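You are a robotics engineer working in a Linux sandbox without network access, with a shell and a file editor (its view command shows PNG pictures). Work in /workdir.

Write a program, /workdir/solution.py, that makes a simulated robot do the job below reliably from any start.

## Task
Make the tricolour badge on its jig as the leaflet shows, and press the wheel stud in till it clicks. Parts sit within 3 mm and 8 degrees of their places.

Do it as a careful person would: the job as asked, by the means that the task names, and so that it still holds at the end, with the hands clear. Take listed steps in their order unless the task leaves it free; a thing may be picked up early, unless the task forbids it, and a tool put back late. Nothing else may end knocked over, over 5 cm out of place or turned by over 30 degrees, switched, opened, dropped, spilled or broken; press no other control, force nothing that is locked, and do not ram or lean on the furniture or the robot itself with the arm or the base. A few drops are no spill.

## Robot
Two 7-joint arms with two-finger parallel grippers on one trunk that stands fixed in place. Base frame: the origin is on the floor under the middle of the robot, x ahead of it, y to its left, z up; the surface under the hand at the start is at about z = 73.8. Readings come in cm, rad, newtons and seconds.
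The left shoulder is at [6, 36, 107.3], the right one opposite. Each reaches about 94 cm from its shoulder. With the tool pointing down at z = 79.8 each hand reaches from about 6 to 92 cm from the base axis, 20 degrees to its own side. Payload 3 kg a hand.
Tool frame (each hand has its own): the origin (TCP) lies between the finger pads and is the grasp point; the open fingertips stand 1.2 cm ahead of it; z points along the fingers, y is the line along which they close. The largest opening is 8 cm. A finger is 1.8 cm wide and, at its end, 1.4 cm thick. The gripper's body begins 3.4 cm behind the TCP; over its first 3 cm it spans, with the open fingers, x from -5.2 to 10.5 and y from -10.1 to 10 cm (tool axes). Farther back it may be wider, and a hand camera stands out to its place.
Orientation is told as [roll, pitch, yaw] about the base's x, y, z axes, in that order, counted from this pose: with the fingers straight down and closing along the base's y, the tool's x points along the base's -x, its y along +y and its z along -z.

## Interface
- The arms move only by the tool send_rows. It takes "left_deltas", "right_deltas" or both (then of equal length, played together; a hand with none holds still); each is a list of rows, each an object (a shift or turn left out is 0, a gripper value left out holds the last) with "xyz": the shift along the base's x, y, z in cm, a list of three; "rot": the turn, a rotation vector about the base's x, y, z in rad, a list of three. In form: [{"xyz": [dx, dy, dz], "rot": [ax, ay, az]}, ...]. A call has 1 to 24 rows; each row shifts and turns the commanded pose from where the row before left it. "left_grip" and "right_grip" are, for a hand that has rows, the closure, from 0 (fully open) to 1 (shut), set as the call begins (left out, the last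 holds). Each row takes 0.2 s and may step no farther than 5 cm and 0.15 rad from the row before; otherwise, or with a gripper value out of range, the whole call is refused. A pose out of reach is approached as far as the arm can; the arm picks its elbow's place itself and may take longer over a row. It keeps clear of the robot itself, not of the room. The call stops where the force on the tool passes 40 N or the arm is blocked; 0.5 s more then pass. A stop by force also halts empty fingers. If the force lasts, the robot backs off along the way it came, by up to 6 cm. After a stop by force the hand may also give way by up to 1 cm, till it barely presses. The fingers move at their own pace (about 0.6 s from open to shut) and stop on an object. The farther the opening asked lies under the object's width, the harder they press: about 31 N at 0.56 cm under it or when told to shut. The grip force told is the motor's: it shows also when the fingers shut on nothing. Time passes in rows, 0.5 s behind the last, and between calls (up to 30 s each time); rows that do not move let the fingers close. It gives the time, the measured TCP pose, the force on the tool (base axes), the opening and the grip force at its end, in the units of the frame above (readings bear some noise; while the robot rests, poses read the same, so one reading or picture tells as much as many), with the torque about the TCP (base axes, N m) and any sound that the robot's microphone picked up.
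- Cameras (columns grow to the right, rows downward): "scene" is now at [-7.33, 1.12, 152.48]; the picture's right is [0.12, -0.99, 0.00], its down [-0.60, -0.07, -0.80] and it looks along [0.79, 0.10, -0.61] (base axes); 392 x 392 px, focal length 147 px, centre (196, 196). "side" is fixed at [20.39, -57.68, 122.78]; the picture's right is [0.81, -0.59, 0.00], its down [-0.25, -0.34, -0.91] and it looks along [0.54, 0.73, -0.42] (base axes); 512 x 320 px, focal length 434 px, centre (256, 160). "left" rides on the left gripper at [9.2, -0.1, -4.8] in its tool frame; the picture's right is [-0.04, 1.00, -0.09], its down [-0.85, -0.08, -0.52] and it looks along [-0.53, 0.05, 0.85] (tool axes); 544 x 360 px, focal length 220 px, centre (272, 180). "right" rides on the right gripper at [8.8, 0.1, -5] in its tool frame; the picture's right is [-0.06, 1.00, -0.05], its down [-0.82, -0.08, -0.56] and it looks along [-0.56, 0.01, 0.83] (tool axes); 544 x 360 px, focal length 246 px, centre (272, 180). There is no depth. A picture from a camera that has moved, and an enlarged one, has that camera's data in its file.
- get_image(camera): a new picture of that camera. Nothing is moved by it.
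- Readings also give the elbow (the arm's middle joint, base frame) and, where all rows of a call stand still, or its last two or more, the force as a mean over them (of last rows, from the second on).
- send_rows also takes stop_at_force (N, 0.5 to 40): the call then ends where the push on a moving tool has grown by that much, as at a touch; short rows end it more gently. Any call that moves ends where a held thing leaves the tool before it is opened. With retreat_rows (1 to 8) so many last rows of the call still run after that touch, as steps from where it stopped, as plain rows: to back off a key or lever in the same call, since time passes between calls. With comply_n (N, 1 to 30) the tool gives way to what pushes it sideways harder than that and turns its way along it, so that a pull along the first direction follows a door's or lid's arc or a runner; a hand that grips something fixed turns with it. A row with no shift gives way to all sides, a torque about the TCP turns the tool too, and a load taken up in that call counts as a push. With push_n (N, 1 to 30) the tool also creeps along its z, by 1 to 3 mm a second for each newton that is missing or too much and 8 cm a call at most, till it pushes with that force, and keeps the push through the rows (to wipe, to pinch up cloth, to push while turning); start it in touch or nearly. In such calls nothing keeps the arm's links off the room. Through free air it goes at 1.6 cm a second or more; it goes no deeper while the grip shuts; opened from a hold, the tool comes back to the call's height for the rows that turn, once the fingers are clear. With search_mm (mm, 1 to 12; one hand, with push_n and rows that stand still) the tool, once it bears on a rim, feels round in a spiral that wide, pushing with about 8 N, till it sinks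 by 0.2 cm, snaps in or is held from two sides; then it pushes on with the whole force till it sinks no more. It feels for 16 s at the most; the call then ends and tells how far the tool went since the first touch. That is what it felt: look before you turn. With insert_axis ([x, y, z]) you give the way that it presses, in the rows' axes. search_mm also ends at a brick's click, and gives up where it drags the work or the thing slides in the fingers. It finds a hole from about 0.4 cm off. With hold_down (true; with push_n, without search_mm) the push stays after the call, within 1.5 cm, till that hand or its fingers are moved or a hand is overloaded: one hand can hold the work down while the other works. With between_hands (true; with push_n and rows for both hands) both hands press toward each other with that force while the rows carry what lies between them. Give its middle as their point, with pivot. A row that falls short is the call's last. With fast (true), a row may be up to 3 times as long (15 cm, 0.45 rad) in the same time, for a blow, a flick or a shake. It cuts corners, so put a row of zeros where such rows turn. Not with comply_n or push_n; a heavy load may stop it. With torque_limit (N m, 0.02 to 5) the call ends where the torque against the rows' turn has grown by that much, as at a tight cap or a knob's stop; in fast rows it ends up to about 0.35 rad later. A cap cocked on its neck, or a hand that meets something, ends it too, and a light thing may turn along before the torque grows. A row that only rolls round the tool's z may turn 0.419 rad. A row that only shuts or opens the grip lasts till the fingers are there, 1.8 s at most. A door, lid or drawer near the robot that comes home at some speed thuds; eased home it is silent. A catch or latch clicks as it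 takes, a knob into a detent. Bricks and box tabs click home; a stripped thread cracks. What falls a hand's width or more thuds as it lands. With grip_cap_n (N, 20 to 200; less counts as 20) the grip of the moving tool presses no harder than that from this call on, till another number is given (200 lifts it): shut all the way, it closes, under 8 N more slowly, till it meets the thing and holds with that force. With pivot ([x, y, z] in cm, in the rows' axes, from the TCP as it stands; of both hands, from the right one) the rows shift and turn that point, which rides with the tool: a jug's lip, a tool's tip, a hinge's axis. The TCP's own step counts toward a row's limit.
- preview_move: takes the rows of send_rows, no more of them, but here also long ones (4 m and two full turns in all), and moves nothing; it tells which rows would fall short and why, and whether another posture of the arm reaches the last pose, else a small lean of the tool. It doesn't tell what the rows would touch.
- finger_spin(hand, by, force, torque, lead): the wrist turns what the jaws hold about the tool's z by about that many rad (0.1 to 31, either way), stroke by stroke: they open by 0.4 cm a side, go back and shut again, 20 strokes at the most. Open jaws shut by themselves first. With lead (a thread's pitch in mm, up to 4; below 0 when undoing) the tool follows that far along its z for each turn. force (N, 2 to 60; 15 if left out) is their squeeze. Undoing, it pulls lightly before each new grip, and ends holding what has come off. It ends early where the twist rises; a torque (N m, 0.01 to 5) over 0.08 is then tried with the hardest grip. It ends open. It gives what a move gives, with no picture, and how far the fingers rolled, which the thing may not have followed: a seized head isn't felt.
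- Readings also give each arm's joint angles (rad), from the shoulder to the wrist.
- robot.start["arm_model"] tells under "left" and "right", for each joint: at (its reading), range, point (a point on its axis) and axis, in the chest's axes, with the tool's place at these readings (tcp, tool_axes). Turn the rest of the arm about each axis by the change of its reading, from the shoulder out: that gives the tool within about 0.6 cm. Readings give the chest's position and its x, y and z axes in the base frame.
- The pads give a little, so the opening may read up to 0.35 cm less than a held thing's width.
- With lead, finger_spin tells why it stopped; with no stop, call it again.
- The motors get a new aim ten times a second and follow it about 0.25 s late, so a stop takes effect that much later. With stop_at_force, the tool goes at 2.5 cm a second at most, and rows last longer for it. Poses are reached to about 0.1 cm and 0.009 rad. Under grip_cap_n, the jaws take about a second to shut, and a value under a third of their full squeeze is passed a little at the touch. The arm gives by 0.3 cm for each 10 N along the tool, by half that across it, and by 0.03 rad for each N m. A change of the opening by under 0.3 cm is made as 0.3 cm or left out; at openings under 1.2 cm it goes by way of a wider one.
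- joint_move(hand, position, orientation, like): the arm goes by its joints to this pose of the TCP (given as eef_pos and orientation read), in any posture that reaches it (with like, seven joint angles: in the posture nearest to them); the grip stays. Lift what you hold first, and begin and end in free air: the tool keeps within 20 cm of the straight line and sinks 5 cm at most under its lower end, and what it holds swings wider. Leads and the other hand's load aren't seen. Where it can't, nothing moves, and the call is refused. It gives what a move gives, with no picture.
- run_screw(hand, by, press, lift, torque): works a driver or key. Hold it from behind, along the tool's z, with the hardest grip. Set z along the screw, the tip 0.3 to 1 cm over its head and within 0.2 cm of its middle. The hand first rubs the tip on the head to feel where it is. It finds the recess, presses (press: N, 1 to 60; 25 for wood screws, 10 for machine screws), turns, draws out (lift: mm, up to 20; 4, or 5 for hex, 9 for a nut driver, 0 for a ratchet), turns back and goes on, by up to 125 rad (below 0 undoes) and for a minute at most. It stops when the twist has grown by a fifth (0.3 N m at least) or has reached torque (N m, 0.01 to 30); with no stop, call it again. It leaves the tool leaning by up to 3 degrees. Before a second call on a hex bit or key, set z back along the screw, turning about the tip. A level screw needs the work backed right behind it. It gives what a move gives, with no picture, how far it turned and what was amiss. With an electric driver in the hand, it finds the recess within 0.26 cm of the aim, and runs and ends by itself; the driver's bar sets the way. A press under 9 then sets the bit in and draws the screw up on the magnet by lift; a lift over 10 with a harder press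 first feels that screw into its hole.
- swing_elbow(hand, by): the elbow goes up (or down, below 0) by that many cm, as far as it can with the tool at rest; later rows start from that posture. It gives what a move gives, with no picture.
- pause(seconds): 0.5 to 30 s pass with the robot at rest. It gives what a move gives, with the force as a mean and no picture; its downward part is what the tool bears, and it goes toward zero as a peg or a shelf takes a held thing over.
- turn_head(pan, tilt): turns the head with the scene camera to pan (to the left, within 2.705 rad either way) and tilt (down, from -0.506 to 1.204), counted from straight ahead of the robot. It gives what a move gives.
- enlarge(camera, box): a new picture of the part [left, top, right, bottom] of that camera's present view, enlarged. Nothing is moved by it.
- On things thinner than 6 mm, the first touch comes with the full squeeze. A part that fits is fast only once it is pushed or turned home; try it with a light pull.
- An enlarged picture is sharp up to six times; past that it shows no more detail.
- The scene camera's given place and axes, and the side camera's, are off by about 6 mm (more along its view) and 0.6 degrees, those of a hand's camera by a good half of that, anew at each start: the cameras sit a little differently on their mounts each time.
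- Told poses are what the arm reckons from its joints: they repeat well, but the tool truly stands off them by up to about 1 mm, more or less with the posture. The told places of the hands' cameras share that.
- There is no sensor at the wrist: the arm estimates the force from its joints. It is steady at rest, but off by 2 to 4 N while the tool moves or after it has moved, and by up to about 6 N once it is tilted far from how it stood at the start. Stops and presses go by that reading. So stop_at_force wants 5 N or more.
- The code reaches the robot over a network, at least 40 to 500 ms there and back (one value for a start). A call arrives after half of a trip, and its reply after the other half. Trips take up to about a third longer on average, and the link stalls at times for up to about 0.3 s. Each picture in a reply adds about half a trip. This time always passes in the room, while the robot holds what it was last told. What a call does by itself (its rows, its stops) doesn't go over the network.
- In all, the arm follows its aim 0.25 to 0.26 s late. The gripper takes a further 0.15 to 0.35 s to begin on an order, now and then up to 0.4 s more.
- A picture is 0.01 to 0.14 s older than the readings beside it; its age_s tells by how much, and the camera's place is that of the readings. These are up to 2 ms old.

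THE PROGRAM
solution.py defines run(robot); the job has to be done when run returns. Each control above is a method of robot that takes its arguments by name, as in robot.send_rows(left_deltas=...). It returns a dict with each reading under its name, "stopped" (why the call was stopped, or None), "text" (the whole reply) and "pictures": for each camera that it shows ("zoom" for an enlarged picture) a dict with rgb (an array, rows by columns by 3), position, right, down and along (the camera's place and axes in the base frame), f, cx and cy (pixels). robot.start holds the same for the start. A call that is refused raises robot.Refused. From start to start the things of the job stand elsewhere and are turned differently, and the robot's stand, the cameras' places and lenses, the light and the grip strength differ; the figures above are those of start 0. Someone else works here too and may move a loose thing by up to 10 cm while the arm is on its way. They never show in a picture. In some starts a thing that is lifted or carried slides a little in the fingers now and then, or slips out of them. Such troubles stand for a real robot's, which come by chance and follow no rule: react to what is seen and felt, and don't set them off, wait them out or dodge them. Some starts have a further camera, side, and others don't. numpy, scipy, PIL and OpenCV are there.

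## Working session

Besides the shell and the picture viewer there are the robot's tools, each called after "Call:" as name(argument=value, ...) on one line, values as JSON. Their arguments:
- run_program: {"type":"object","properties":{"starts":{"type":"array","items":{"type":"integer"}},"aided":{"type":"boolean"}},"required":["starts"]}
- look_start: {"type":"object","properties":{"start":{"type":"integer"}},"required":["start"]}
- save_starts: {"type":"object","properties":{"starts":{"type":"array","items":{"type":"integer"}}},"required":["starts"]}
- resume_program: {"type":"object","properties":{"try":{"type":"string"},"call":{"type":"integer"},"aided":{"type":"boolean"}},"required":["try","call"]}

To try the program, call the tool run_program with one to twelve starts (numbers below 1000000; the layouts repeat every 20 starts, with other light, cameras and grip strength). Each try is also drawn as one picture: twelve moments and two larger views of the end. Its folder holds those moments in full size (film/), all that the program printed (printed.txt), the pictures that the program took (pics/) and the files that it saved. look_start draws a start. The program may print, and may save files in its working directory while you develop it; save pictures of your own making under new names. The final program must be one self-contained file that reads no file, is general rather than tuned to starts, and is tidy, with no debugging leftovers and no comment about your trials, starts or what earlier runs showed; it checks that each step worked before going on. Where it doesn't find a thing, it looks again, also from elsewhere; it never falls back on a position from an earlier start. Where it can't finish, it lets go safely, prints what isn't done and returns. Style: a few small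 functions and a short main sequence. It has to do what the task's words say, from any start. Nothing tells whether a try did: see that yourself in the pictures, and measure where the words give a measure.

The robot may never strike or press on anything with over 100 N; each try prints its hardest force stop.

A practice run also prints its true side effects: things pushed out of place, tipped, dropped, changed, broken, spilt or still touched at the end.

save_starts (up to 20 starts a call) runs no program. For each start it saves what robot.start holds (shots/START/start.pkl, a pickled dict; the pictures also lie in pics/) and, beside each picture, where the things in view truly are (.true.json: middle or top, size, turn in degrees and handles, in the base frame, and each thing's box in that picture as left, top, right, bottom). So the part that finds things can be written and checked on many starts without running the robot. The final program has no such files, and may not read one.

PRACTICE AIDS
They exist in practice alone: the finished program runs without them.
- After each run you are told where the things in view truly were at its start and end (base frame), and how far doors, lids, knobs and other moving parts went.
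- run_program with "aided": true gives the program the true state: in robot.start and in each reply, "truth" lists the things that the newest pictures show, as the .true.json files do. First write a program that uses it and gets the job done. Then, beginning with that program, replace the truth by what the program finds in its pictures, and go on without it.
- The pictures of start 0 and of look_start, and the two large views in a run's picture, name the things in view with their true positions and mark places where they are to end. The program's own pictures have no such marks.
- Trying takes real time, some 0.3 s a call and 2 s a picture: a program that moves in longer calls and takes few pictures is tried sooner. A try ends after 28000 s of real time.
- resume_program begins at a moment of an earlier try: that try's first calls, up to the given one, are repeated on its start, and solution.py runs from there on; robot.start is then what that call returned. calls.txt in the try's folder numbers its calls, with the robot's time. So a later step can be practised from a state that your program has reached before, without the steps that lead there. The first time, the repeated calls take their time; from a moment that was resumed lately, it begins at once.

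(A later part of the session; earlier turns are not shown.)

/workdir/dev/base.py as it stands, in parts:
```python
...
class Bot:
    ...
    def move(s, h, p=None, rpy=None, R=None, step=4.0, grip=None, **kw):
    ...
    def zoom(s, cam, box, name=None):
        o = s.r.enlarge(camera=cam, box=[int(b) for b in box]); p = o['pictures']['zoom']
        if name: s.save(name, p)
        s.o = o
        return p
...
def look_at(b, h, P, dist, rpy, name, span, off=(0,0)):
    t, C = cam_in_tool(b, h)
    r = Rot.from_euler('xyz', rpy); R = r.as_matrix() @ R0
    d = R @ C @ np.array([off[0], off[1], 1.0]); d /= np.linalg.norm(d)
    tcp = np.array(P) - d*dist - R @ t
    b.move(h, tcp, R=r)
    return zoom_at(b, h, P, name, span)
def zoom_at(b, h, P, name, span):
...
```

View /tmp/a.png

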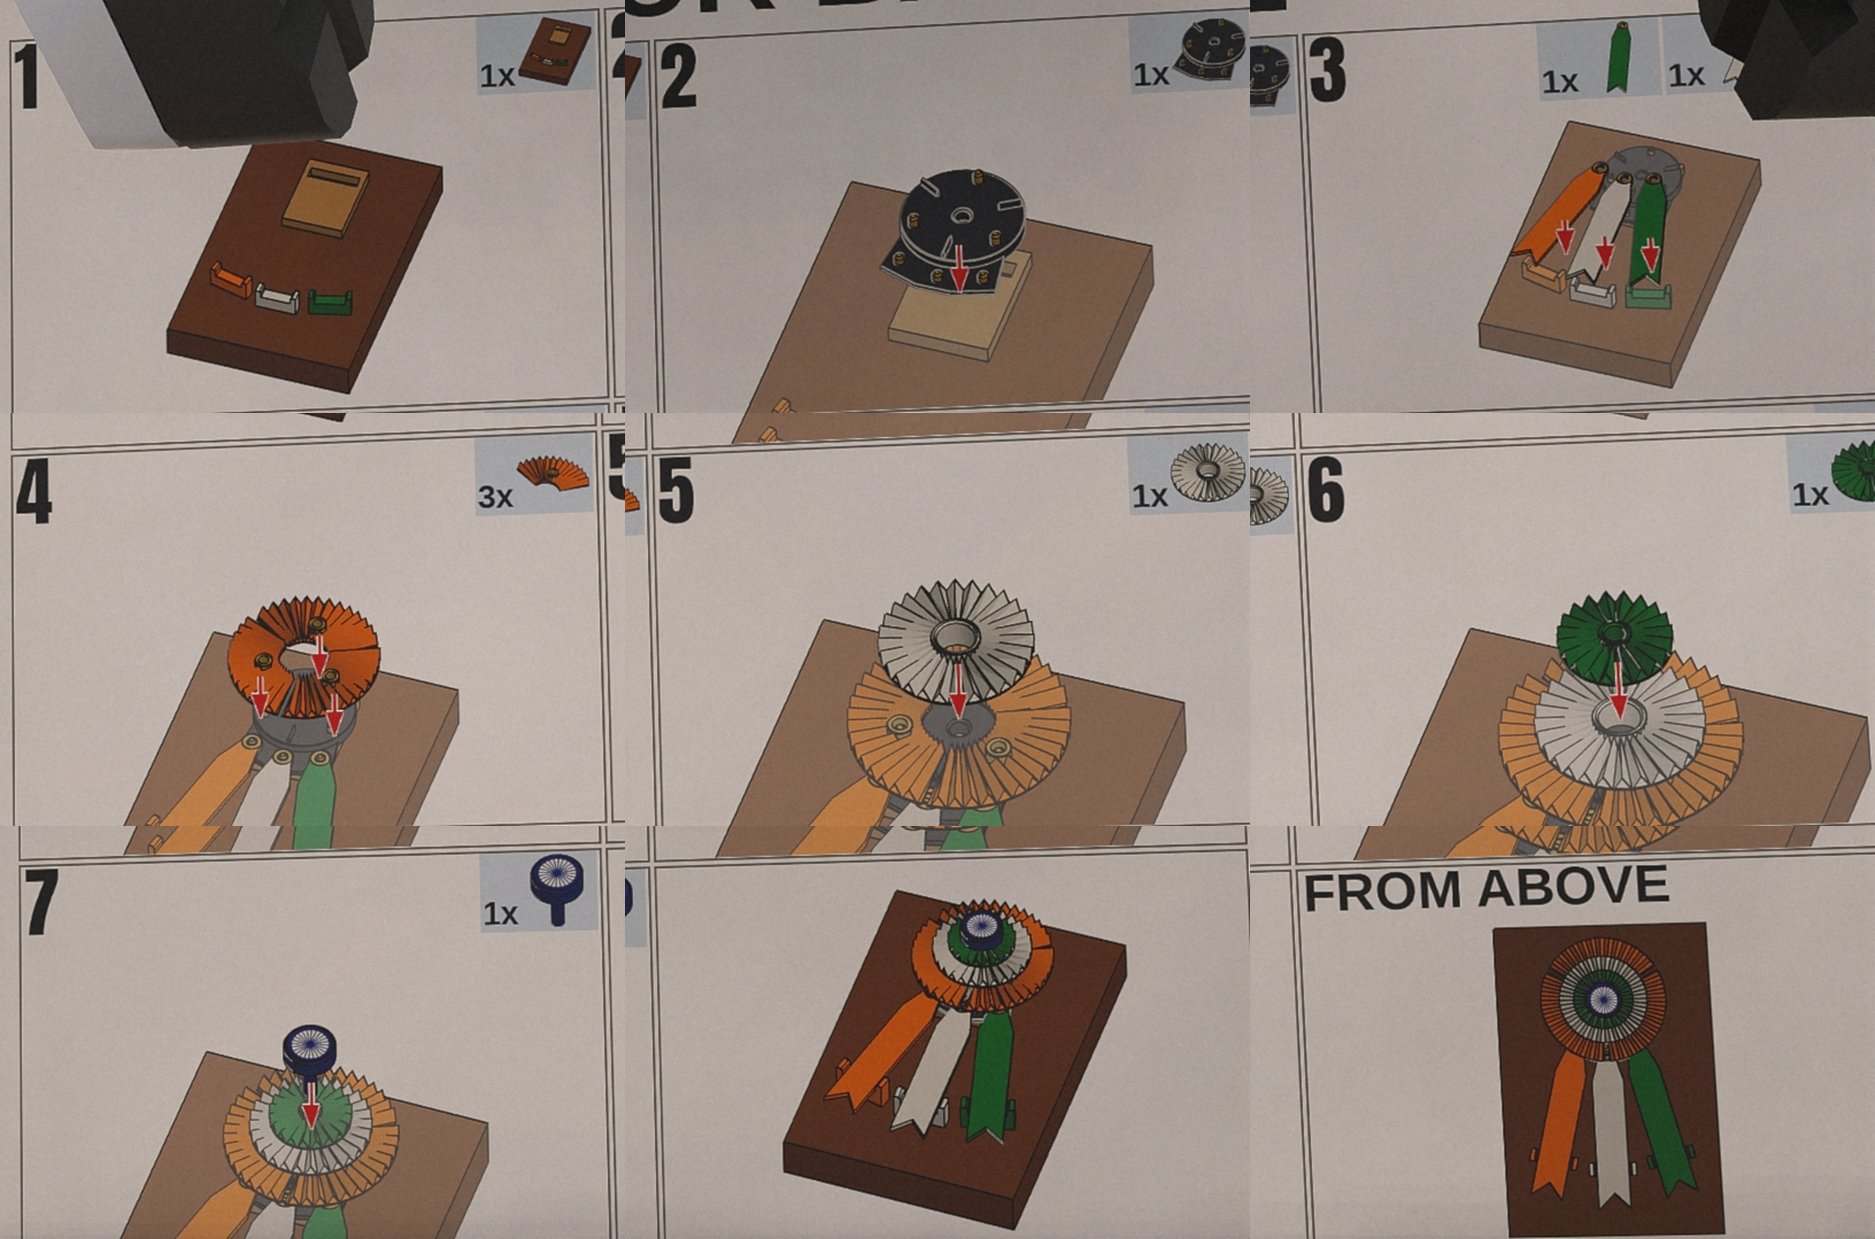

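View /tmp/b.png

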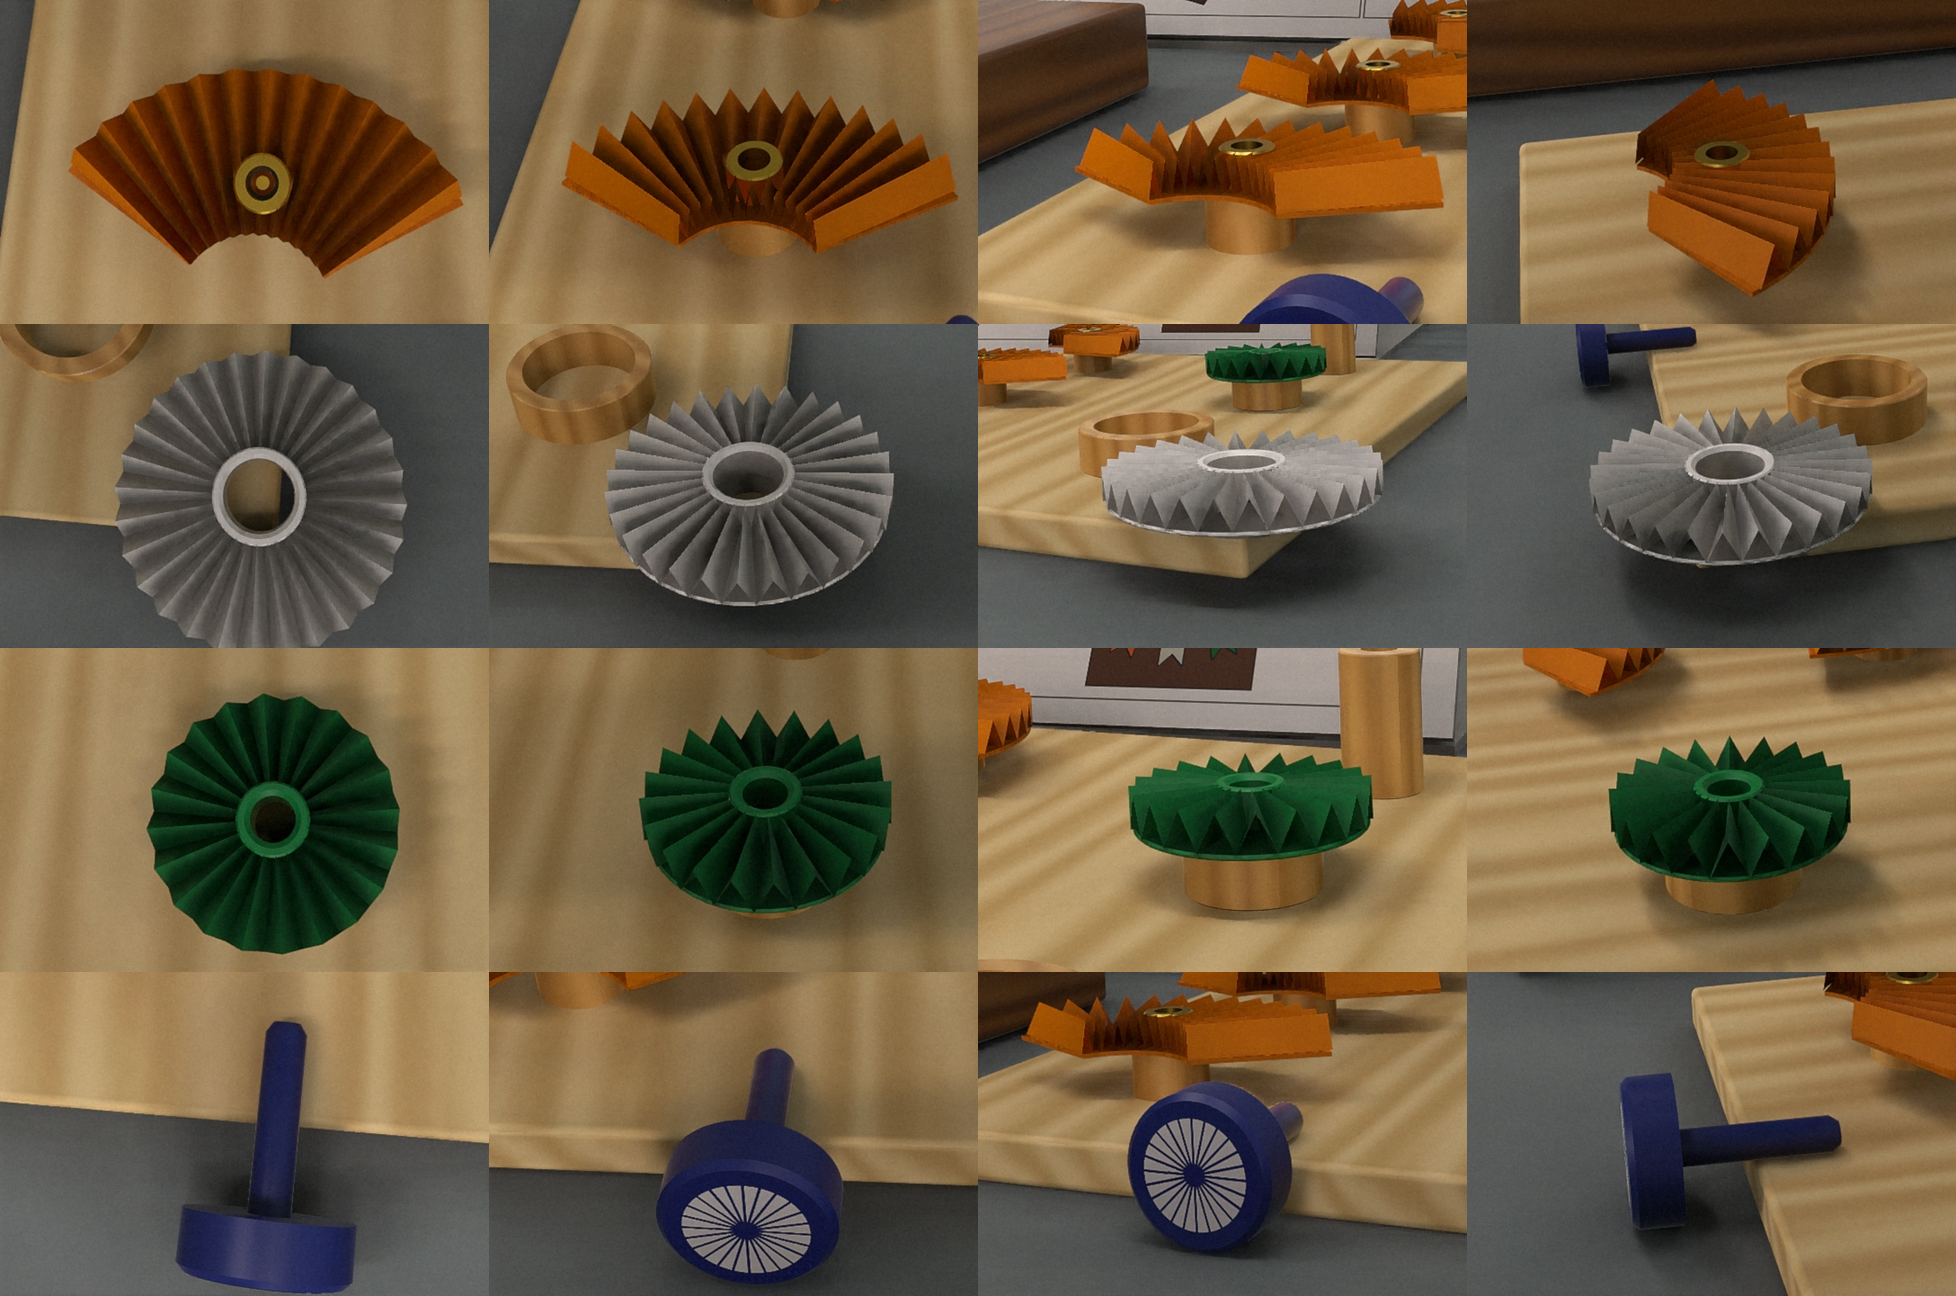

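View /tmp/c.png

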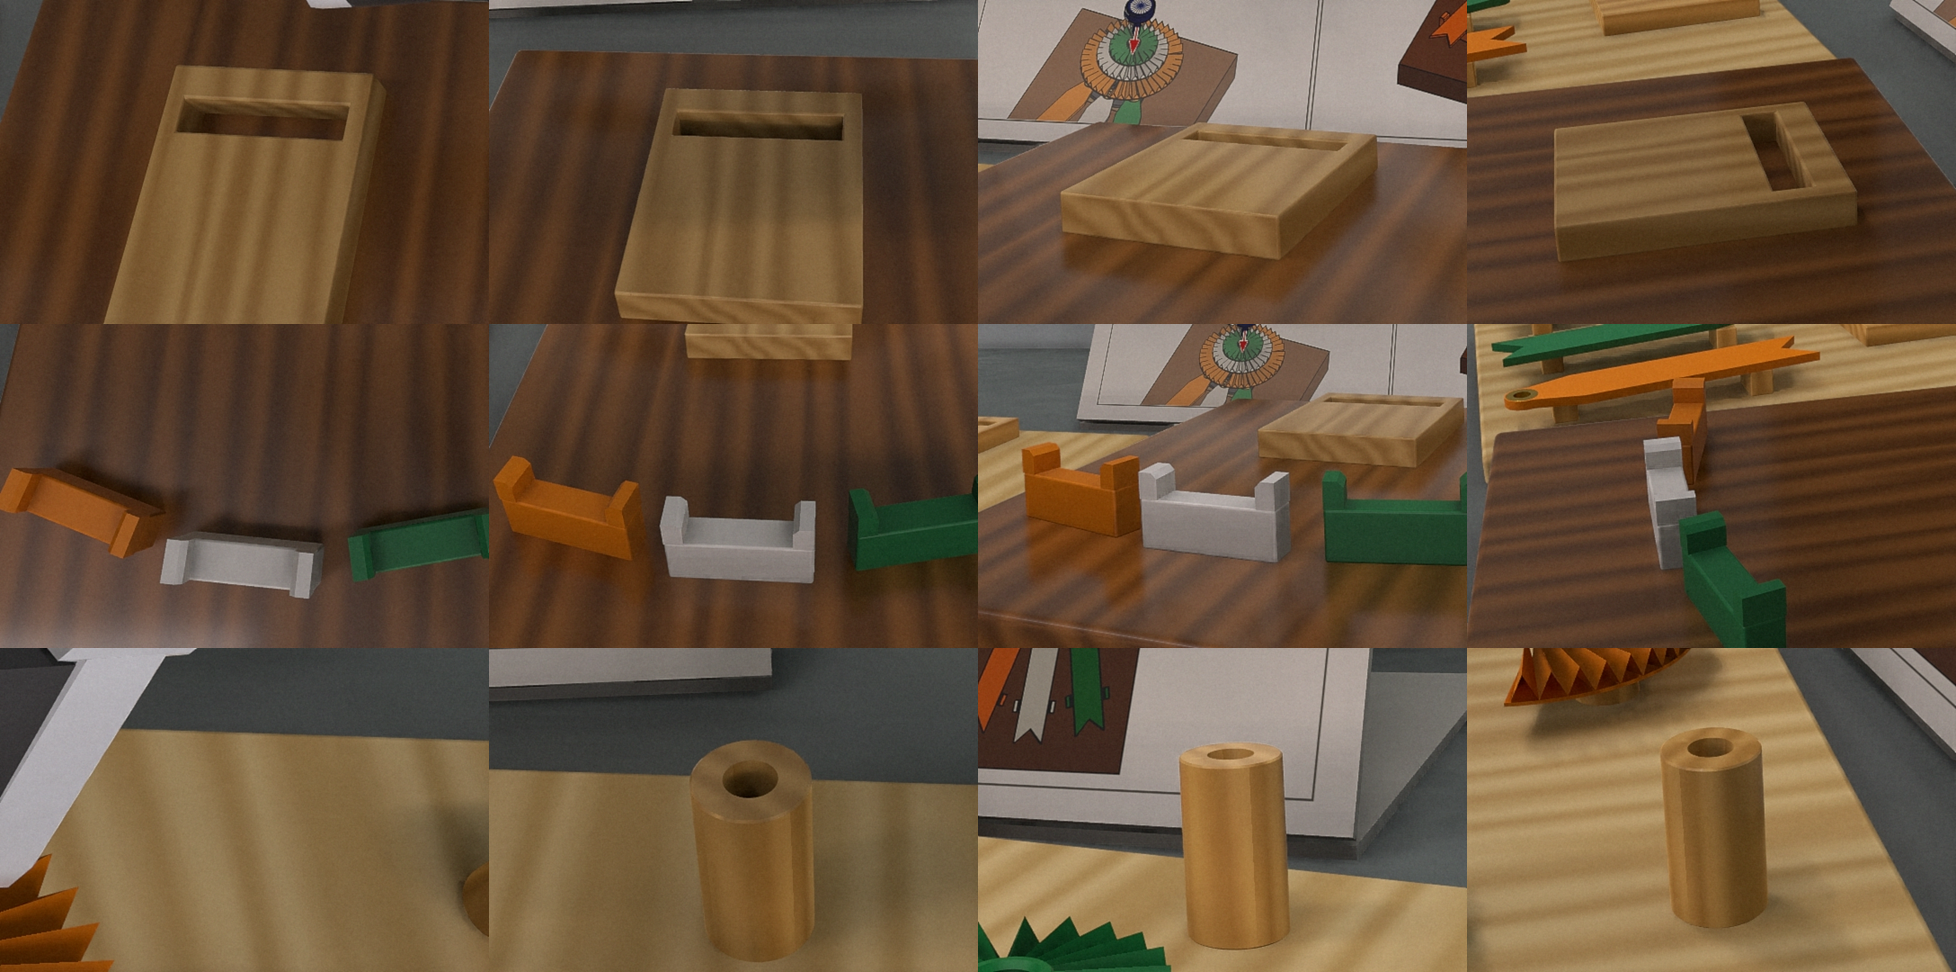

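View /tmp/d.png

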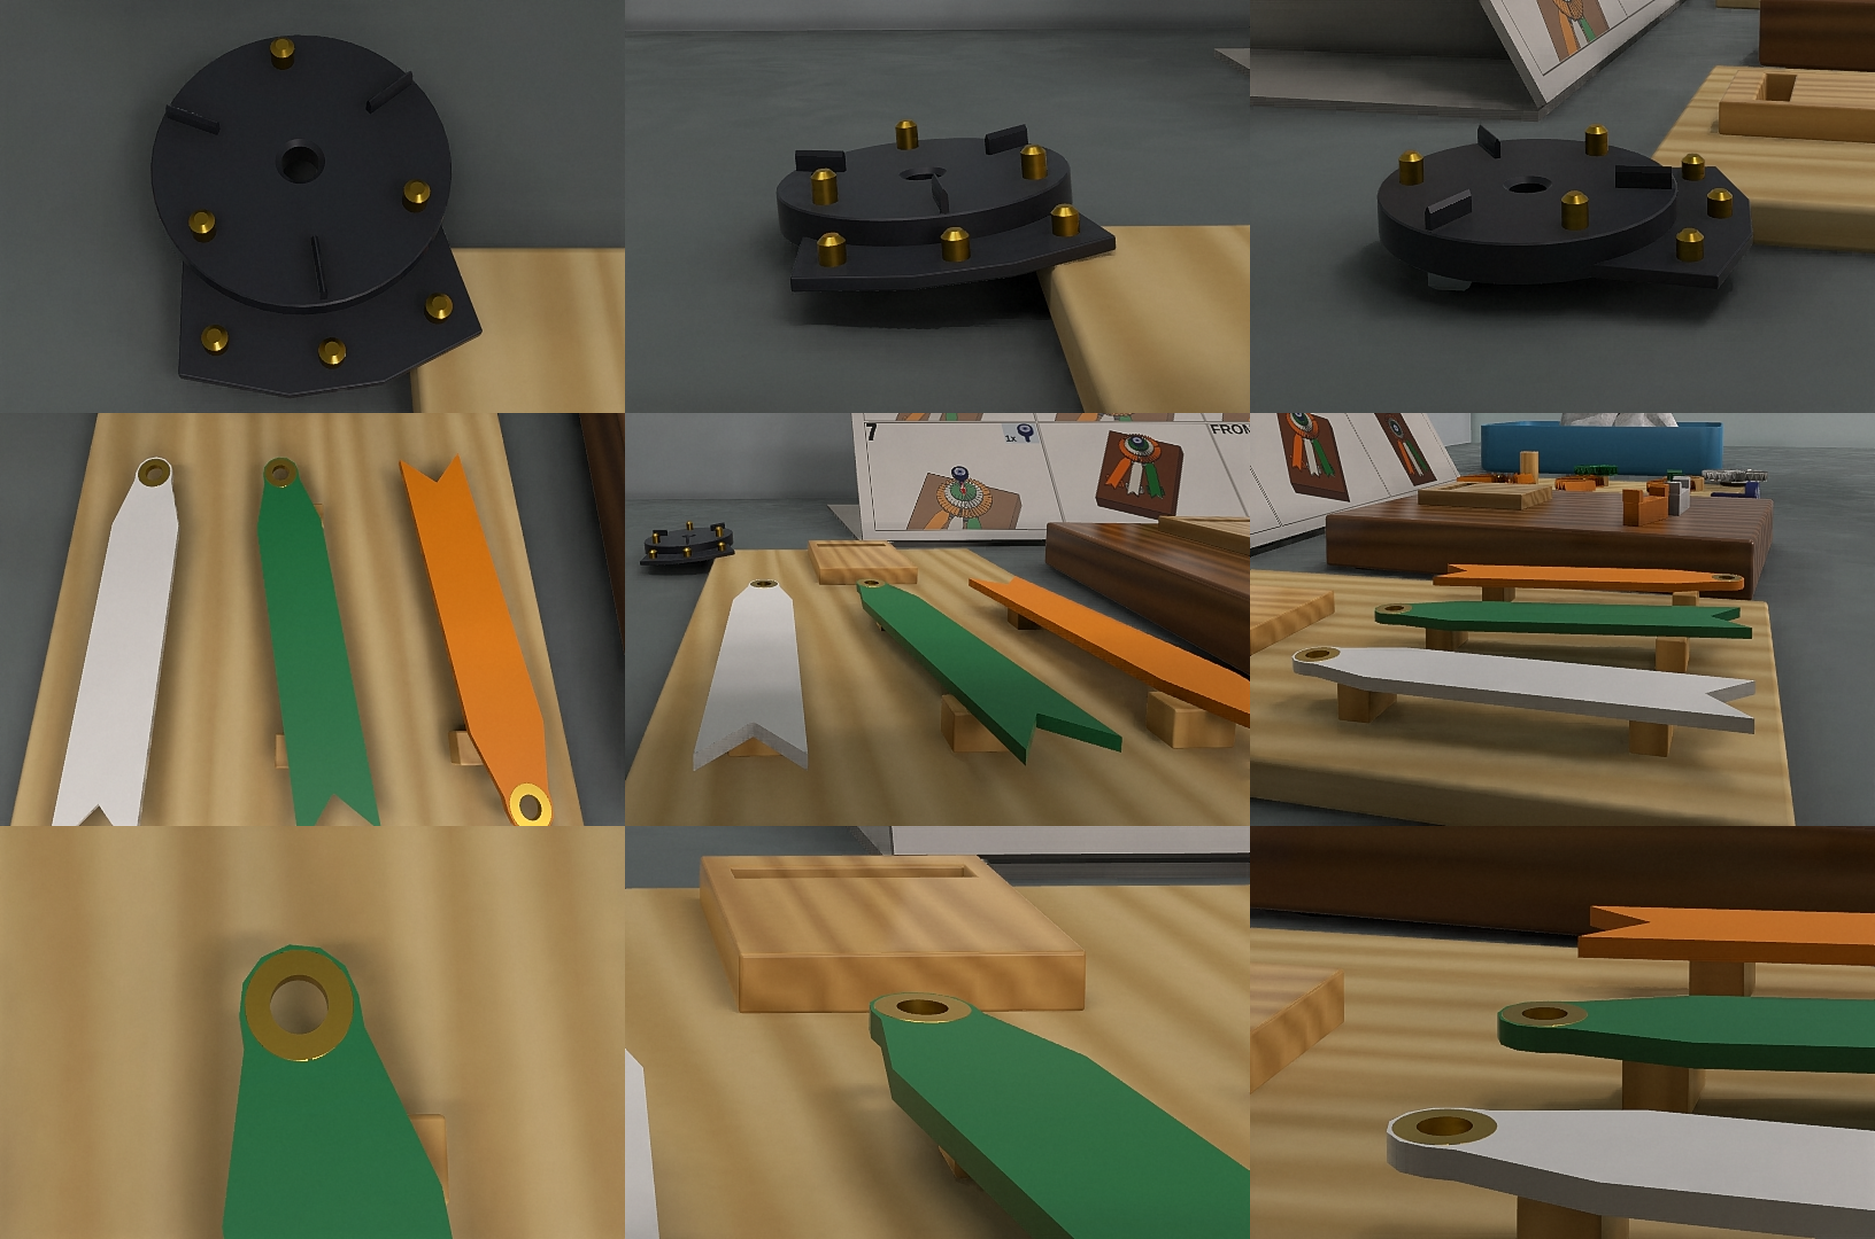

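View /tmp/e.png

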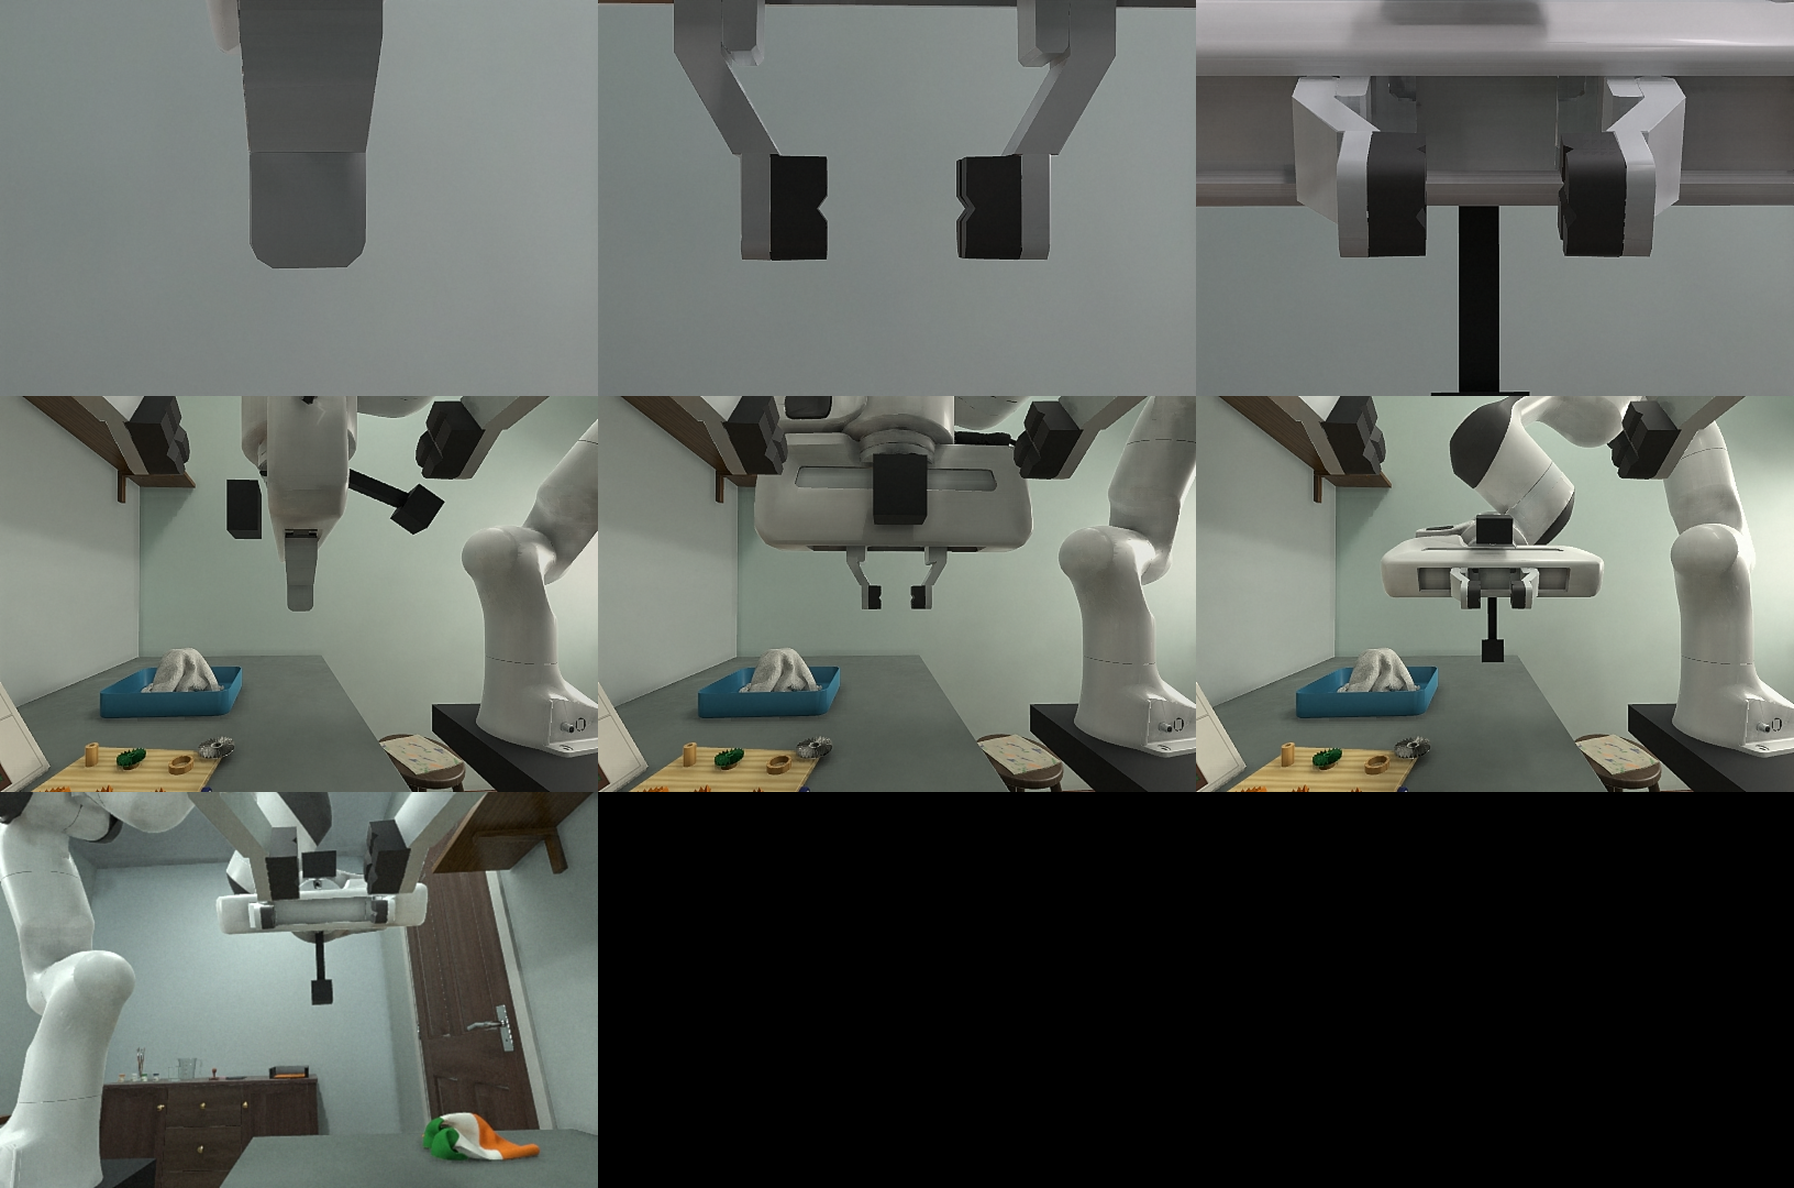

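```bash
cd /workdir; cat > dev/e3.py <<'EOF'
def show(b, h, tag=''):
    l = b.last
    print(tag, 't', l['time'], l[h+'_eef_pos'], l[h+'_orientation'], 'F', l[h+'_ft_force'], 'gap', l[h+'_finger_gap'], l[h+'_grasp_force'], l['stopped'])
def rows(b, h, rs, **kw):
    b.last = b.r.send_rows(**{h+'_deltas': rs}, **kw); return b.last
def grip(b, h, gap, **kw):
    return rows(b, h, [{}], **{h+'_grip': 1-gap/8}, **kw)
def run(robot):
    b = Bot(robot)
    b.move('left', [45, 38, 105])
    J = [71.5, -0.6, 77]
    views = [([0, 0, 0], 22), ([0, -0.5, 0], 22), ([0, 0, 0], 32), ([0, 0, 0.8], 22), ([0, 0, 1.6], 22), ([0, 0.3, 2.4], 24), ([0, 0.5, 3.1], 26), ([0, 0.3, 1.6], 22), ([0, 0, 0], 22), ([0, 0.2, -0.7], 22), ([0, 0.3, -1.3], 22)]
    for h, sg in (('right', 1), ('left', -1)):
        for k, (rpy, d) in enumerate(views):
            look_at(b, h, J, d, [rpy[0], rpy[1], rpy[2]*sg], f'cal_{h}_{k:02d}', 18, (0, -0.2))
            print(h, k, b.last[h+'_eef_pos'], b.last[h+'_joint angles'])
        b.move(h, [60, -20*sg, 90], [0, 0, 0])
        b.zoom(h, [0, 0, 544, 360], f'own_{h}')
        show(b, h, 'base')
        if h == 'right':
            for d in ([0.02,0,0],)*5 + ([-0.02,0,0],)*5 + ([0,0.03,0],)*4 + ([0,-0.03,0],)*4 + ([0,0,-0.03],)*4 + ([0,0,-1],[0,0,0],[0,0,1],[0,0,0]):
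                rows(b, h, [{'xyz': d}]); show(b, h, str(d))
            print(robot.preview_move(right_deltas=[{'xyz': [30, 0, -10]}]))
            print(robot.preview_move(right_deltas=[{'xyz': [3, 0, -10]}]))
        b.move(h, [45, -38*sg, 105], [0, 0, 0])
    def pick(h, P, yaw, opening, name):
        o = 'left' if h == 'right' else 'right'; sg = 1 if h == 'right' else -1
        P = np.array(P)
        b.move(h, P + [0, 0, 6], [0, 0, yaw], grip=1-opening/8)
        b.move(h, P, [0, 0, yaw], step=1.5); show(b, h, name+' at')
        zoom_at(b, h, P, name+'_open', 8)
        grip(b, h, 0, grip_cap_n=20); show(b, h, name+' shut')
        rows(b, h, [{}]*3); show(b, h, name+' shut')
        zoom_at(b, h, P, name+'_shut', 8)
        b.move(h, P + [0, 0, 8], [0, 0, yaw], step=2); show(b, h, name+' up')
        Q = np.array([52, -8*sg, 105])
        b.move(h, Q, [0, 0, 1.57*sg]); show(b, h, name+' shown')
        zoom_at(b, h, Q + [0, 0, -.8], name+'_held', 8)
        look_at(b, o, Q + [0, 0, -.8], 24, [0, -1.0, -1.57*sg], name+'_side', 5.5 if name != 'tail' else 9)
        b.move(h, Q, [0, -0.6, 1.57*sg])
        zoom_at(b, o, Q + [0, 0, -.6], name+'_under1', 7)
        b.move(h, Q, [0, -1.3, 1.57*sg])
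        zoom_at(b, o, Q + [0, 0, 0], name+'_under2', 8 if name != 'tail' else 12)
        b.move(h, Q, [0, 0, 1.57*sg])
        b.move(h, Q, [0, 0, 0])
        zoom_at(b, o, Q + [0, 0, -.8], name+'_side2', 5.5 if name != 'tail' else 9)
        b.move(o, [45, 38*sg, 105], [0, 0, 0])
        b.move(h, P + [0, 0, 8], [0, 0, yaw])
        b.move(h, P + [0, 0, 1], [0, 0, yaw], step=2)
        b.move(h, P, [0, 0, yaw], step=.5, stop_at_force=8); show(b, h, name+' down')
        grip(b, h, opening); show(b, h, name+' open')
        b.move(h, P + [0, 0, 10], [0, 0, yaw])
    pick('right', [66.6, -15.8, 76.95], np.radians(84), 5, 'fan')
    pick('right', [62.2, -29.3, 76.4], 0, 7.5, 'large')
    pick('right', [73.9, -26.2, 76.9], 0, 5.5, 'small')
    b.move('right', [45, -38, 105], [0, 0, 0])
    pick('left', [67.0, 16.8, 76.6], np.radians(9), 3.5, 'tail')
    pick('left', [84.1, 26.2, 75.7], np.radians(6), 7.5, 'back')
EOF
cat dev/base.py dev/e3.py > solution.py
```

```text
(no output)
```

Call:
run_program(starts=[2], aided=true)

```text
start 2: the program ran to its end; ended at 304 s after 200 calls; force stops 0; side effects: none; picture: runs/004_start2/film.png
truly, at the start (base frame, cm): badge back middle [83.3, 26.1, 75.0], turned -84.0 degrees; badge tail middle [67.1, 11.9, 75.8], turned 97.0 degrees; badge tail middle [67.0, 21.8, 75.8], turned -92.0 degrees; badge tail middle [67.0, 16.8, 75.8], turned -81.0 degrees; pleated fan middle [66.6, -15.8, 76.0], turned -96.0 degrees; pleated fan middle [73.4, -16.5, 76.0], turned -96.0 degrees; pleated fan middle [80.1, -17.3, 76.0], turned -136.0 degrees; large rosette middle [62.2, -29.3, 75.4], turned -127.0 degrees; small rosette middle [73.9, -26.2, 75.9], turned -96.0 degrees; wheel stud middle [62.2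, -18.7, 75.1], turned -147.0 degrees; rosette board middle [73.0, -21.3, 75.7], turned -96.0 degrees; tail board middle [71.7, 16.9, 74.8], turned -91.0 degrees; badge jig middle [70.7, -0.5, 76.0], turned -96.0 degrees; white t-shirt middle [78.2, -55.9, 77.8], its own corners (two of the hem, then the upper outer ends) [[78.1, -49.7, 74.4], [78.6, -56.0, 74.4], [68.9, -60.0, 74.4], [85.9, -50.9, 74.4]], the middle of its top edge [78.0, -65.0, 74.6], 19% lying open; laundry tray middle [77.6, -55.8, 76.6], turned -89.0 degrees; badge leaflet middle [96.0, -6.3, 87.2], turned -90.0 degrees
truly, at the end (base frame, cm): badge back middle [83.2, 26.1, 75.0], turned -84.0 degrees; badge tail middle [67.1, 11.9, 75.8], turned 97.0 degrees; badge tail middle [67.0, 21.8, 75.8], turned -92.0 degrees; badge tail middle [66.9, 16.7, 75.8], turned -81.0 degrees; pleated fan middle [66.4, -15.7, 76.0], turned -95.0 degrees; pleated fan middle [73.3, -16.5, 76.0], turned -96.0 degrees; pleated fan middle [80.0, -17.2, 76.0], turned -136.0 degrees; large rosette middle [62.2, -29.2, 75.4], turned -127.0 degrees; small rosette middle [73.8, -26.1, 75.9], turned -97.0 degrees; wheel stud middle [62.2, -18.7, 75.1], turned -98.0 degrees; tail board middle [71.7, 16.9, 74.8], turned -91.0 degrees; flag middle [79.9, 53.3, 75.7], its own corners [[77.1, 45.7, 74.4], [74.0, 55.3, 74.0], [74.4, 61.9, 74.0], [89.5, 50.1, 74.1]], 36% lying open; badge jig middle [70.7, -0.5, 76.0], turned -96.0 degrees; badge leaflet middle [96.0, -6.3, 87.2], turned -90.0 degrees; rosette board middle [72.9, -21.2, 75.7], turned -96.0 degrees
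, -29.29, 76.33] [-0.002, 0.002, 0.007] F [0.4, 0.0, 0.6] gap 7.51 0.0 None
small at t 183.0 [73.83, -26.09, 77.01] [0.002, -0.002, -0.002] F [0.5, -0.9, 0.3] gap 5.51 0.0 None
small shut t 185.5 [73.82, -26.11, 76.98] [0.002, -0.002, -0.002] F [0.5, -0.8, 0.1] gap 3.64 19.5 None
small shut t 186.8 [73.82, -26.11, 76.98] [0.002, -0.002, -0.002] F [0.4, -0.8, 0.0] gap 3.64 20.0 None
small up t 189.5 [73.98, -26.13, 84.79] [0.002, -0.002, -0.002] F [-0.1, 0.8, -0.9] gap 3.64 19.3 None
small shown t 192.7 [51.93, -7.96, 105.0] [-0.009, 0.003, 1.574] F [1.8, 0.2, -1.5] gap 3.64 19.7 None
stopped stopped in row 2 (right hand): the force on the tool changed by as much as was asked; the commanded pose now lies on the row's line, as far along as the tool got
small down t 216.3 [73.91, -26.25, 77.42] [0.003, 0.002, -0.002] F [-0.3, 0.5, -0.2] gap 3.64 19.4 stopped in row 2 (right hand): the force on the tool changed by as much as was asked; the commanded pose now lies on the row's line, as far along as the tool got
small open t 217.6 [73.91, -26.25, 77.42] [0.003, 0.002, -0.002] F [0.2, 0.1, -0.7] gap 5.54 0.1 None
tail at t 226.5 [67.08, 16.85, 76.59] [0.0, 0.0, 0.162] F [-0.9, -0.3, 0.1] gap 3.43 0.1 None
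tail shut t 229.0 [67.07, 16.86, 76.59] [0.0, 0.0, 0.162] F [-0.9, -0.3, 0.1] gap 1.9 20.3 None
tail shut t 230.3 [67.07, 16.86, 76.59] [0.0, 0.0, 0.162] F [-0.9, -0.3, 0.0] gap 1.9 20.2 None
tail up t 232.4 [66.96, 16.84, 84.56] [0.0, -0.002, 0.153] F [-0.2, -0.2, -1.1] gap 1.9 20.0 None
tail shown t 235.8 [52.07, 8.02, 104.93] [-0.002, 0.005, -1.566] F [0.4, -0.1, -1.2] gap 1.9 19.9 None
tail down t 259.1 [66.96, 16.81, 76.6] [0.004, 0.0, 0.159] F [0.4, -0.9, -0.1] gap 1.9 20.5 None
tail open t 260.8 [66.97, 16.82, 76.62] [0.002, 0.002, 0.159] F [0.8, -0.6, -0.3] gap 3.5 0.1 None
back at t 266.0 [84.13, 26.2, 75.8] [-0.001, 0.0, 0.104] F [0.1, -1.3, -0.1] gap 7.51 0.0 None
back shut t 269.0 [84.14, 26.2, 75.79] [-0.001, -0.001, 0.104] F [0.0, -1.2, -0.3] gap 5.3 19.6 None
back shut t 270.3 [84.14, 26.2, 75.79] [-0.001, -0.001, 0.104] F [0.1, -1.2, -0.2] gap 5.3 19.5 None
back up t 272.3 [84.03, 26.14, 83.64] [-0.001, 0.0, 0.104] F [-0.2, -0.7, -0.9] gap 5.3 19.8 None
back shown t 275.4 [52.05, 8.07, 104.96] [-0.004, 0.003, -1.572] F [0.2, 0.5, -1.7] gap 5.3 20.0 None
back down t 300.8 [84.07, 26.27, 75.82] [-0.005, 0.0, 0.107] F [0.5, -0.5, 0.3] gap 5.3 19.4 None
back open t 302.1 [84.06, 26.26, 75.81] [-0.005, 0.0, 0.107] F [0.5, -0.5, 0.5] gap 7.51 0.1 None
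```

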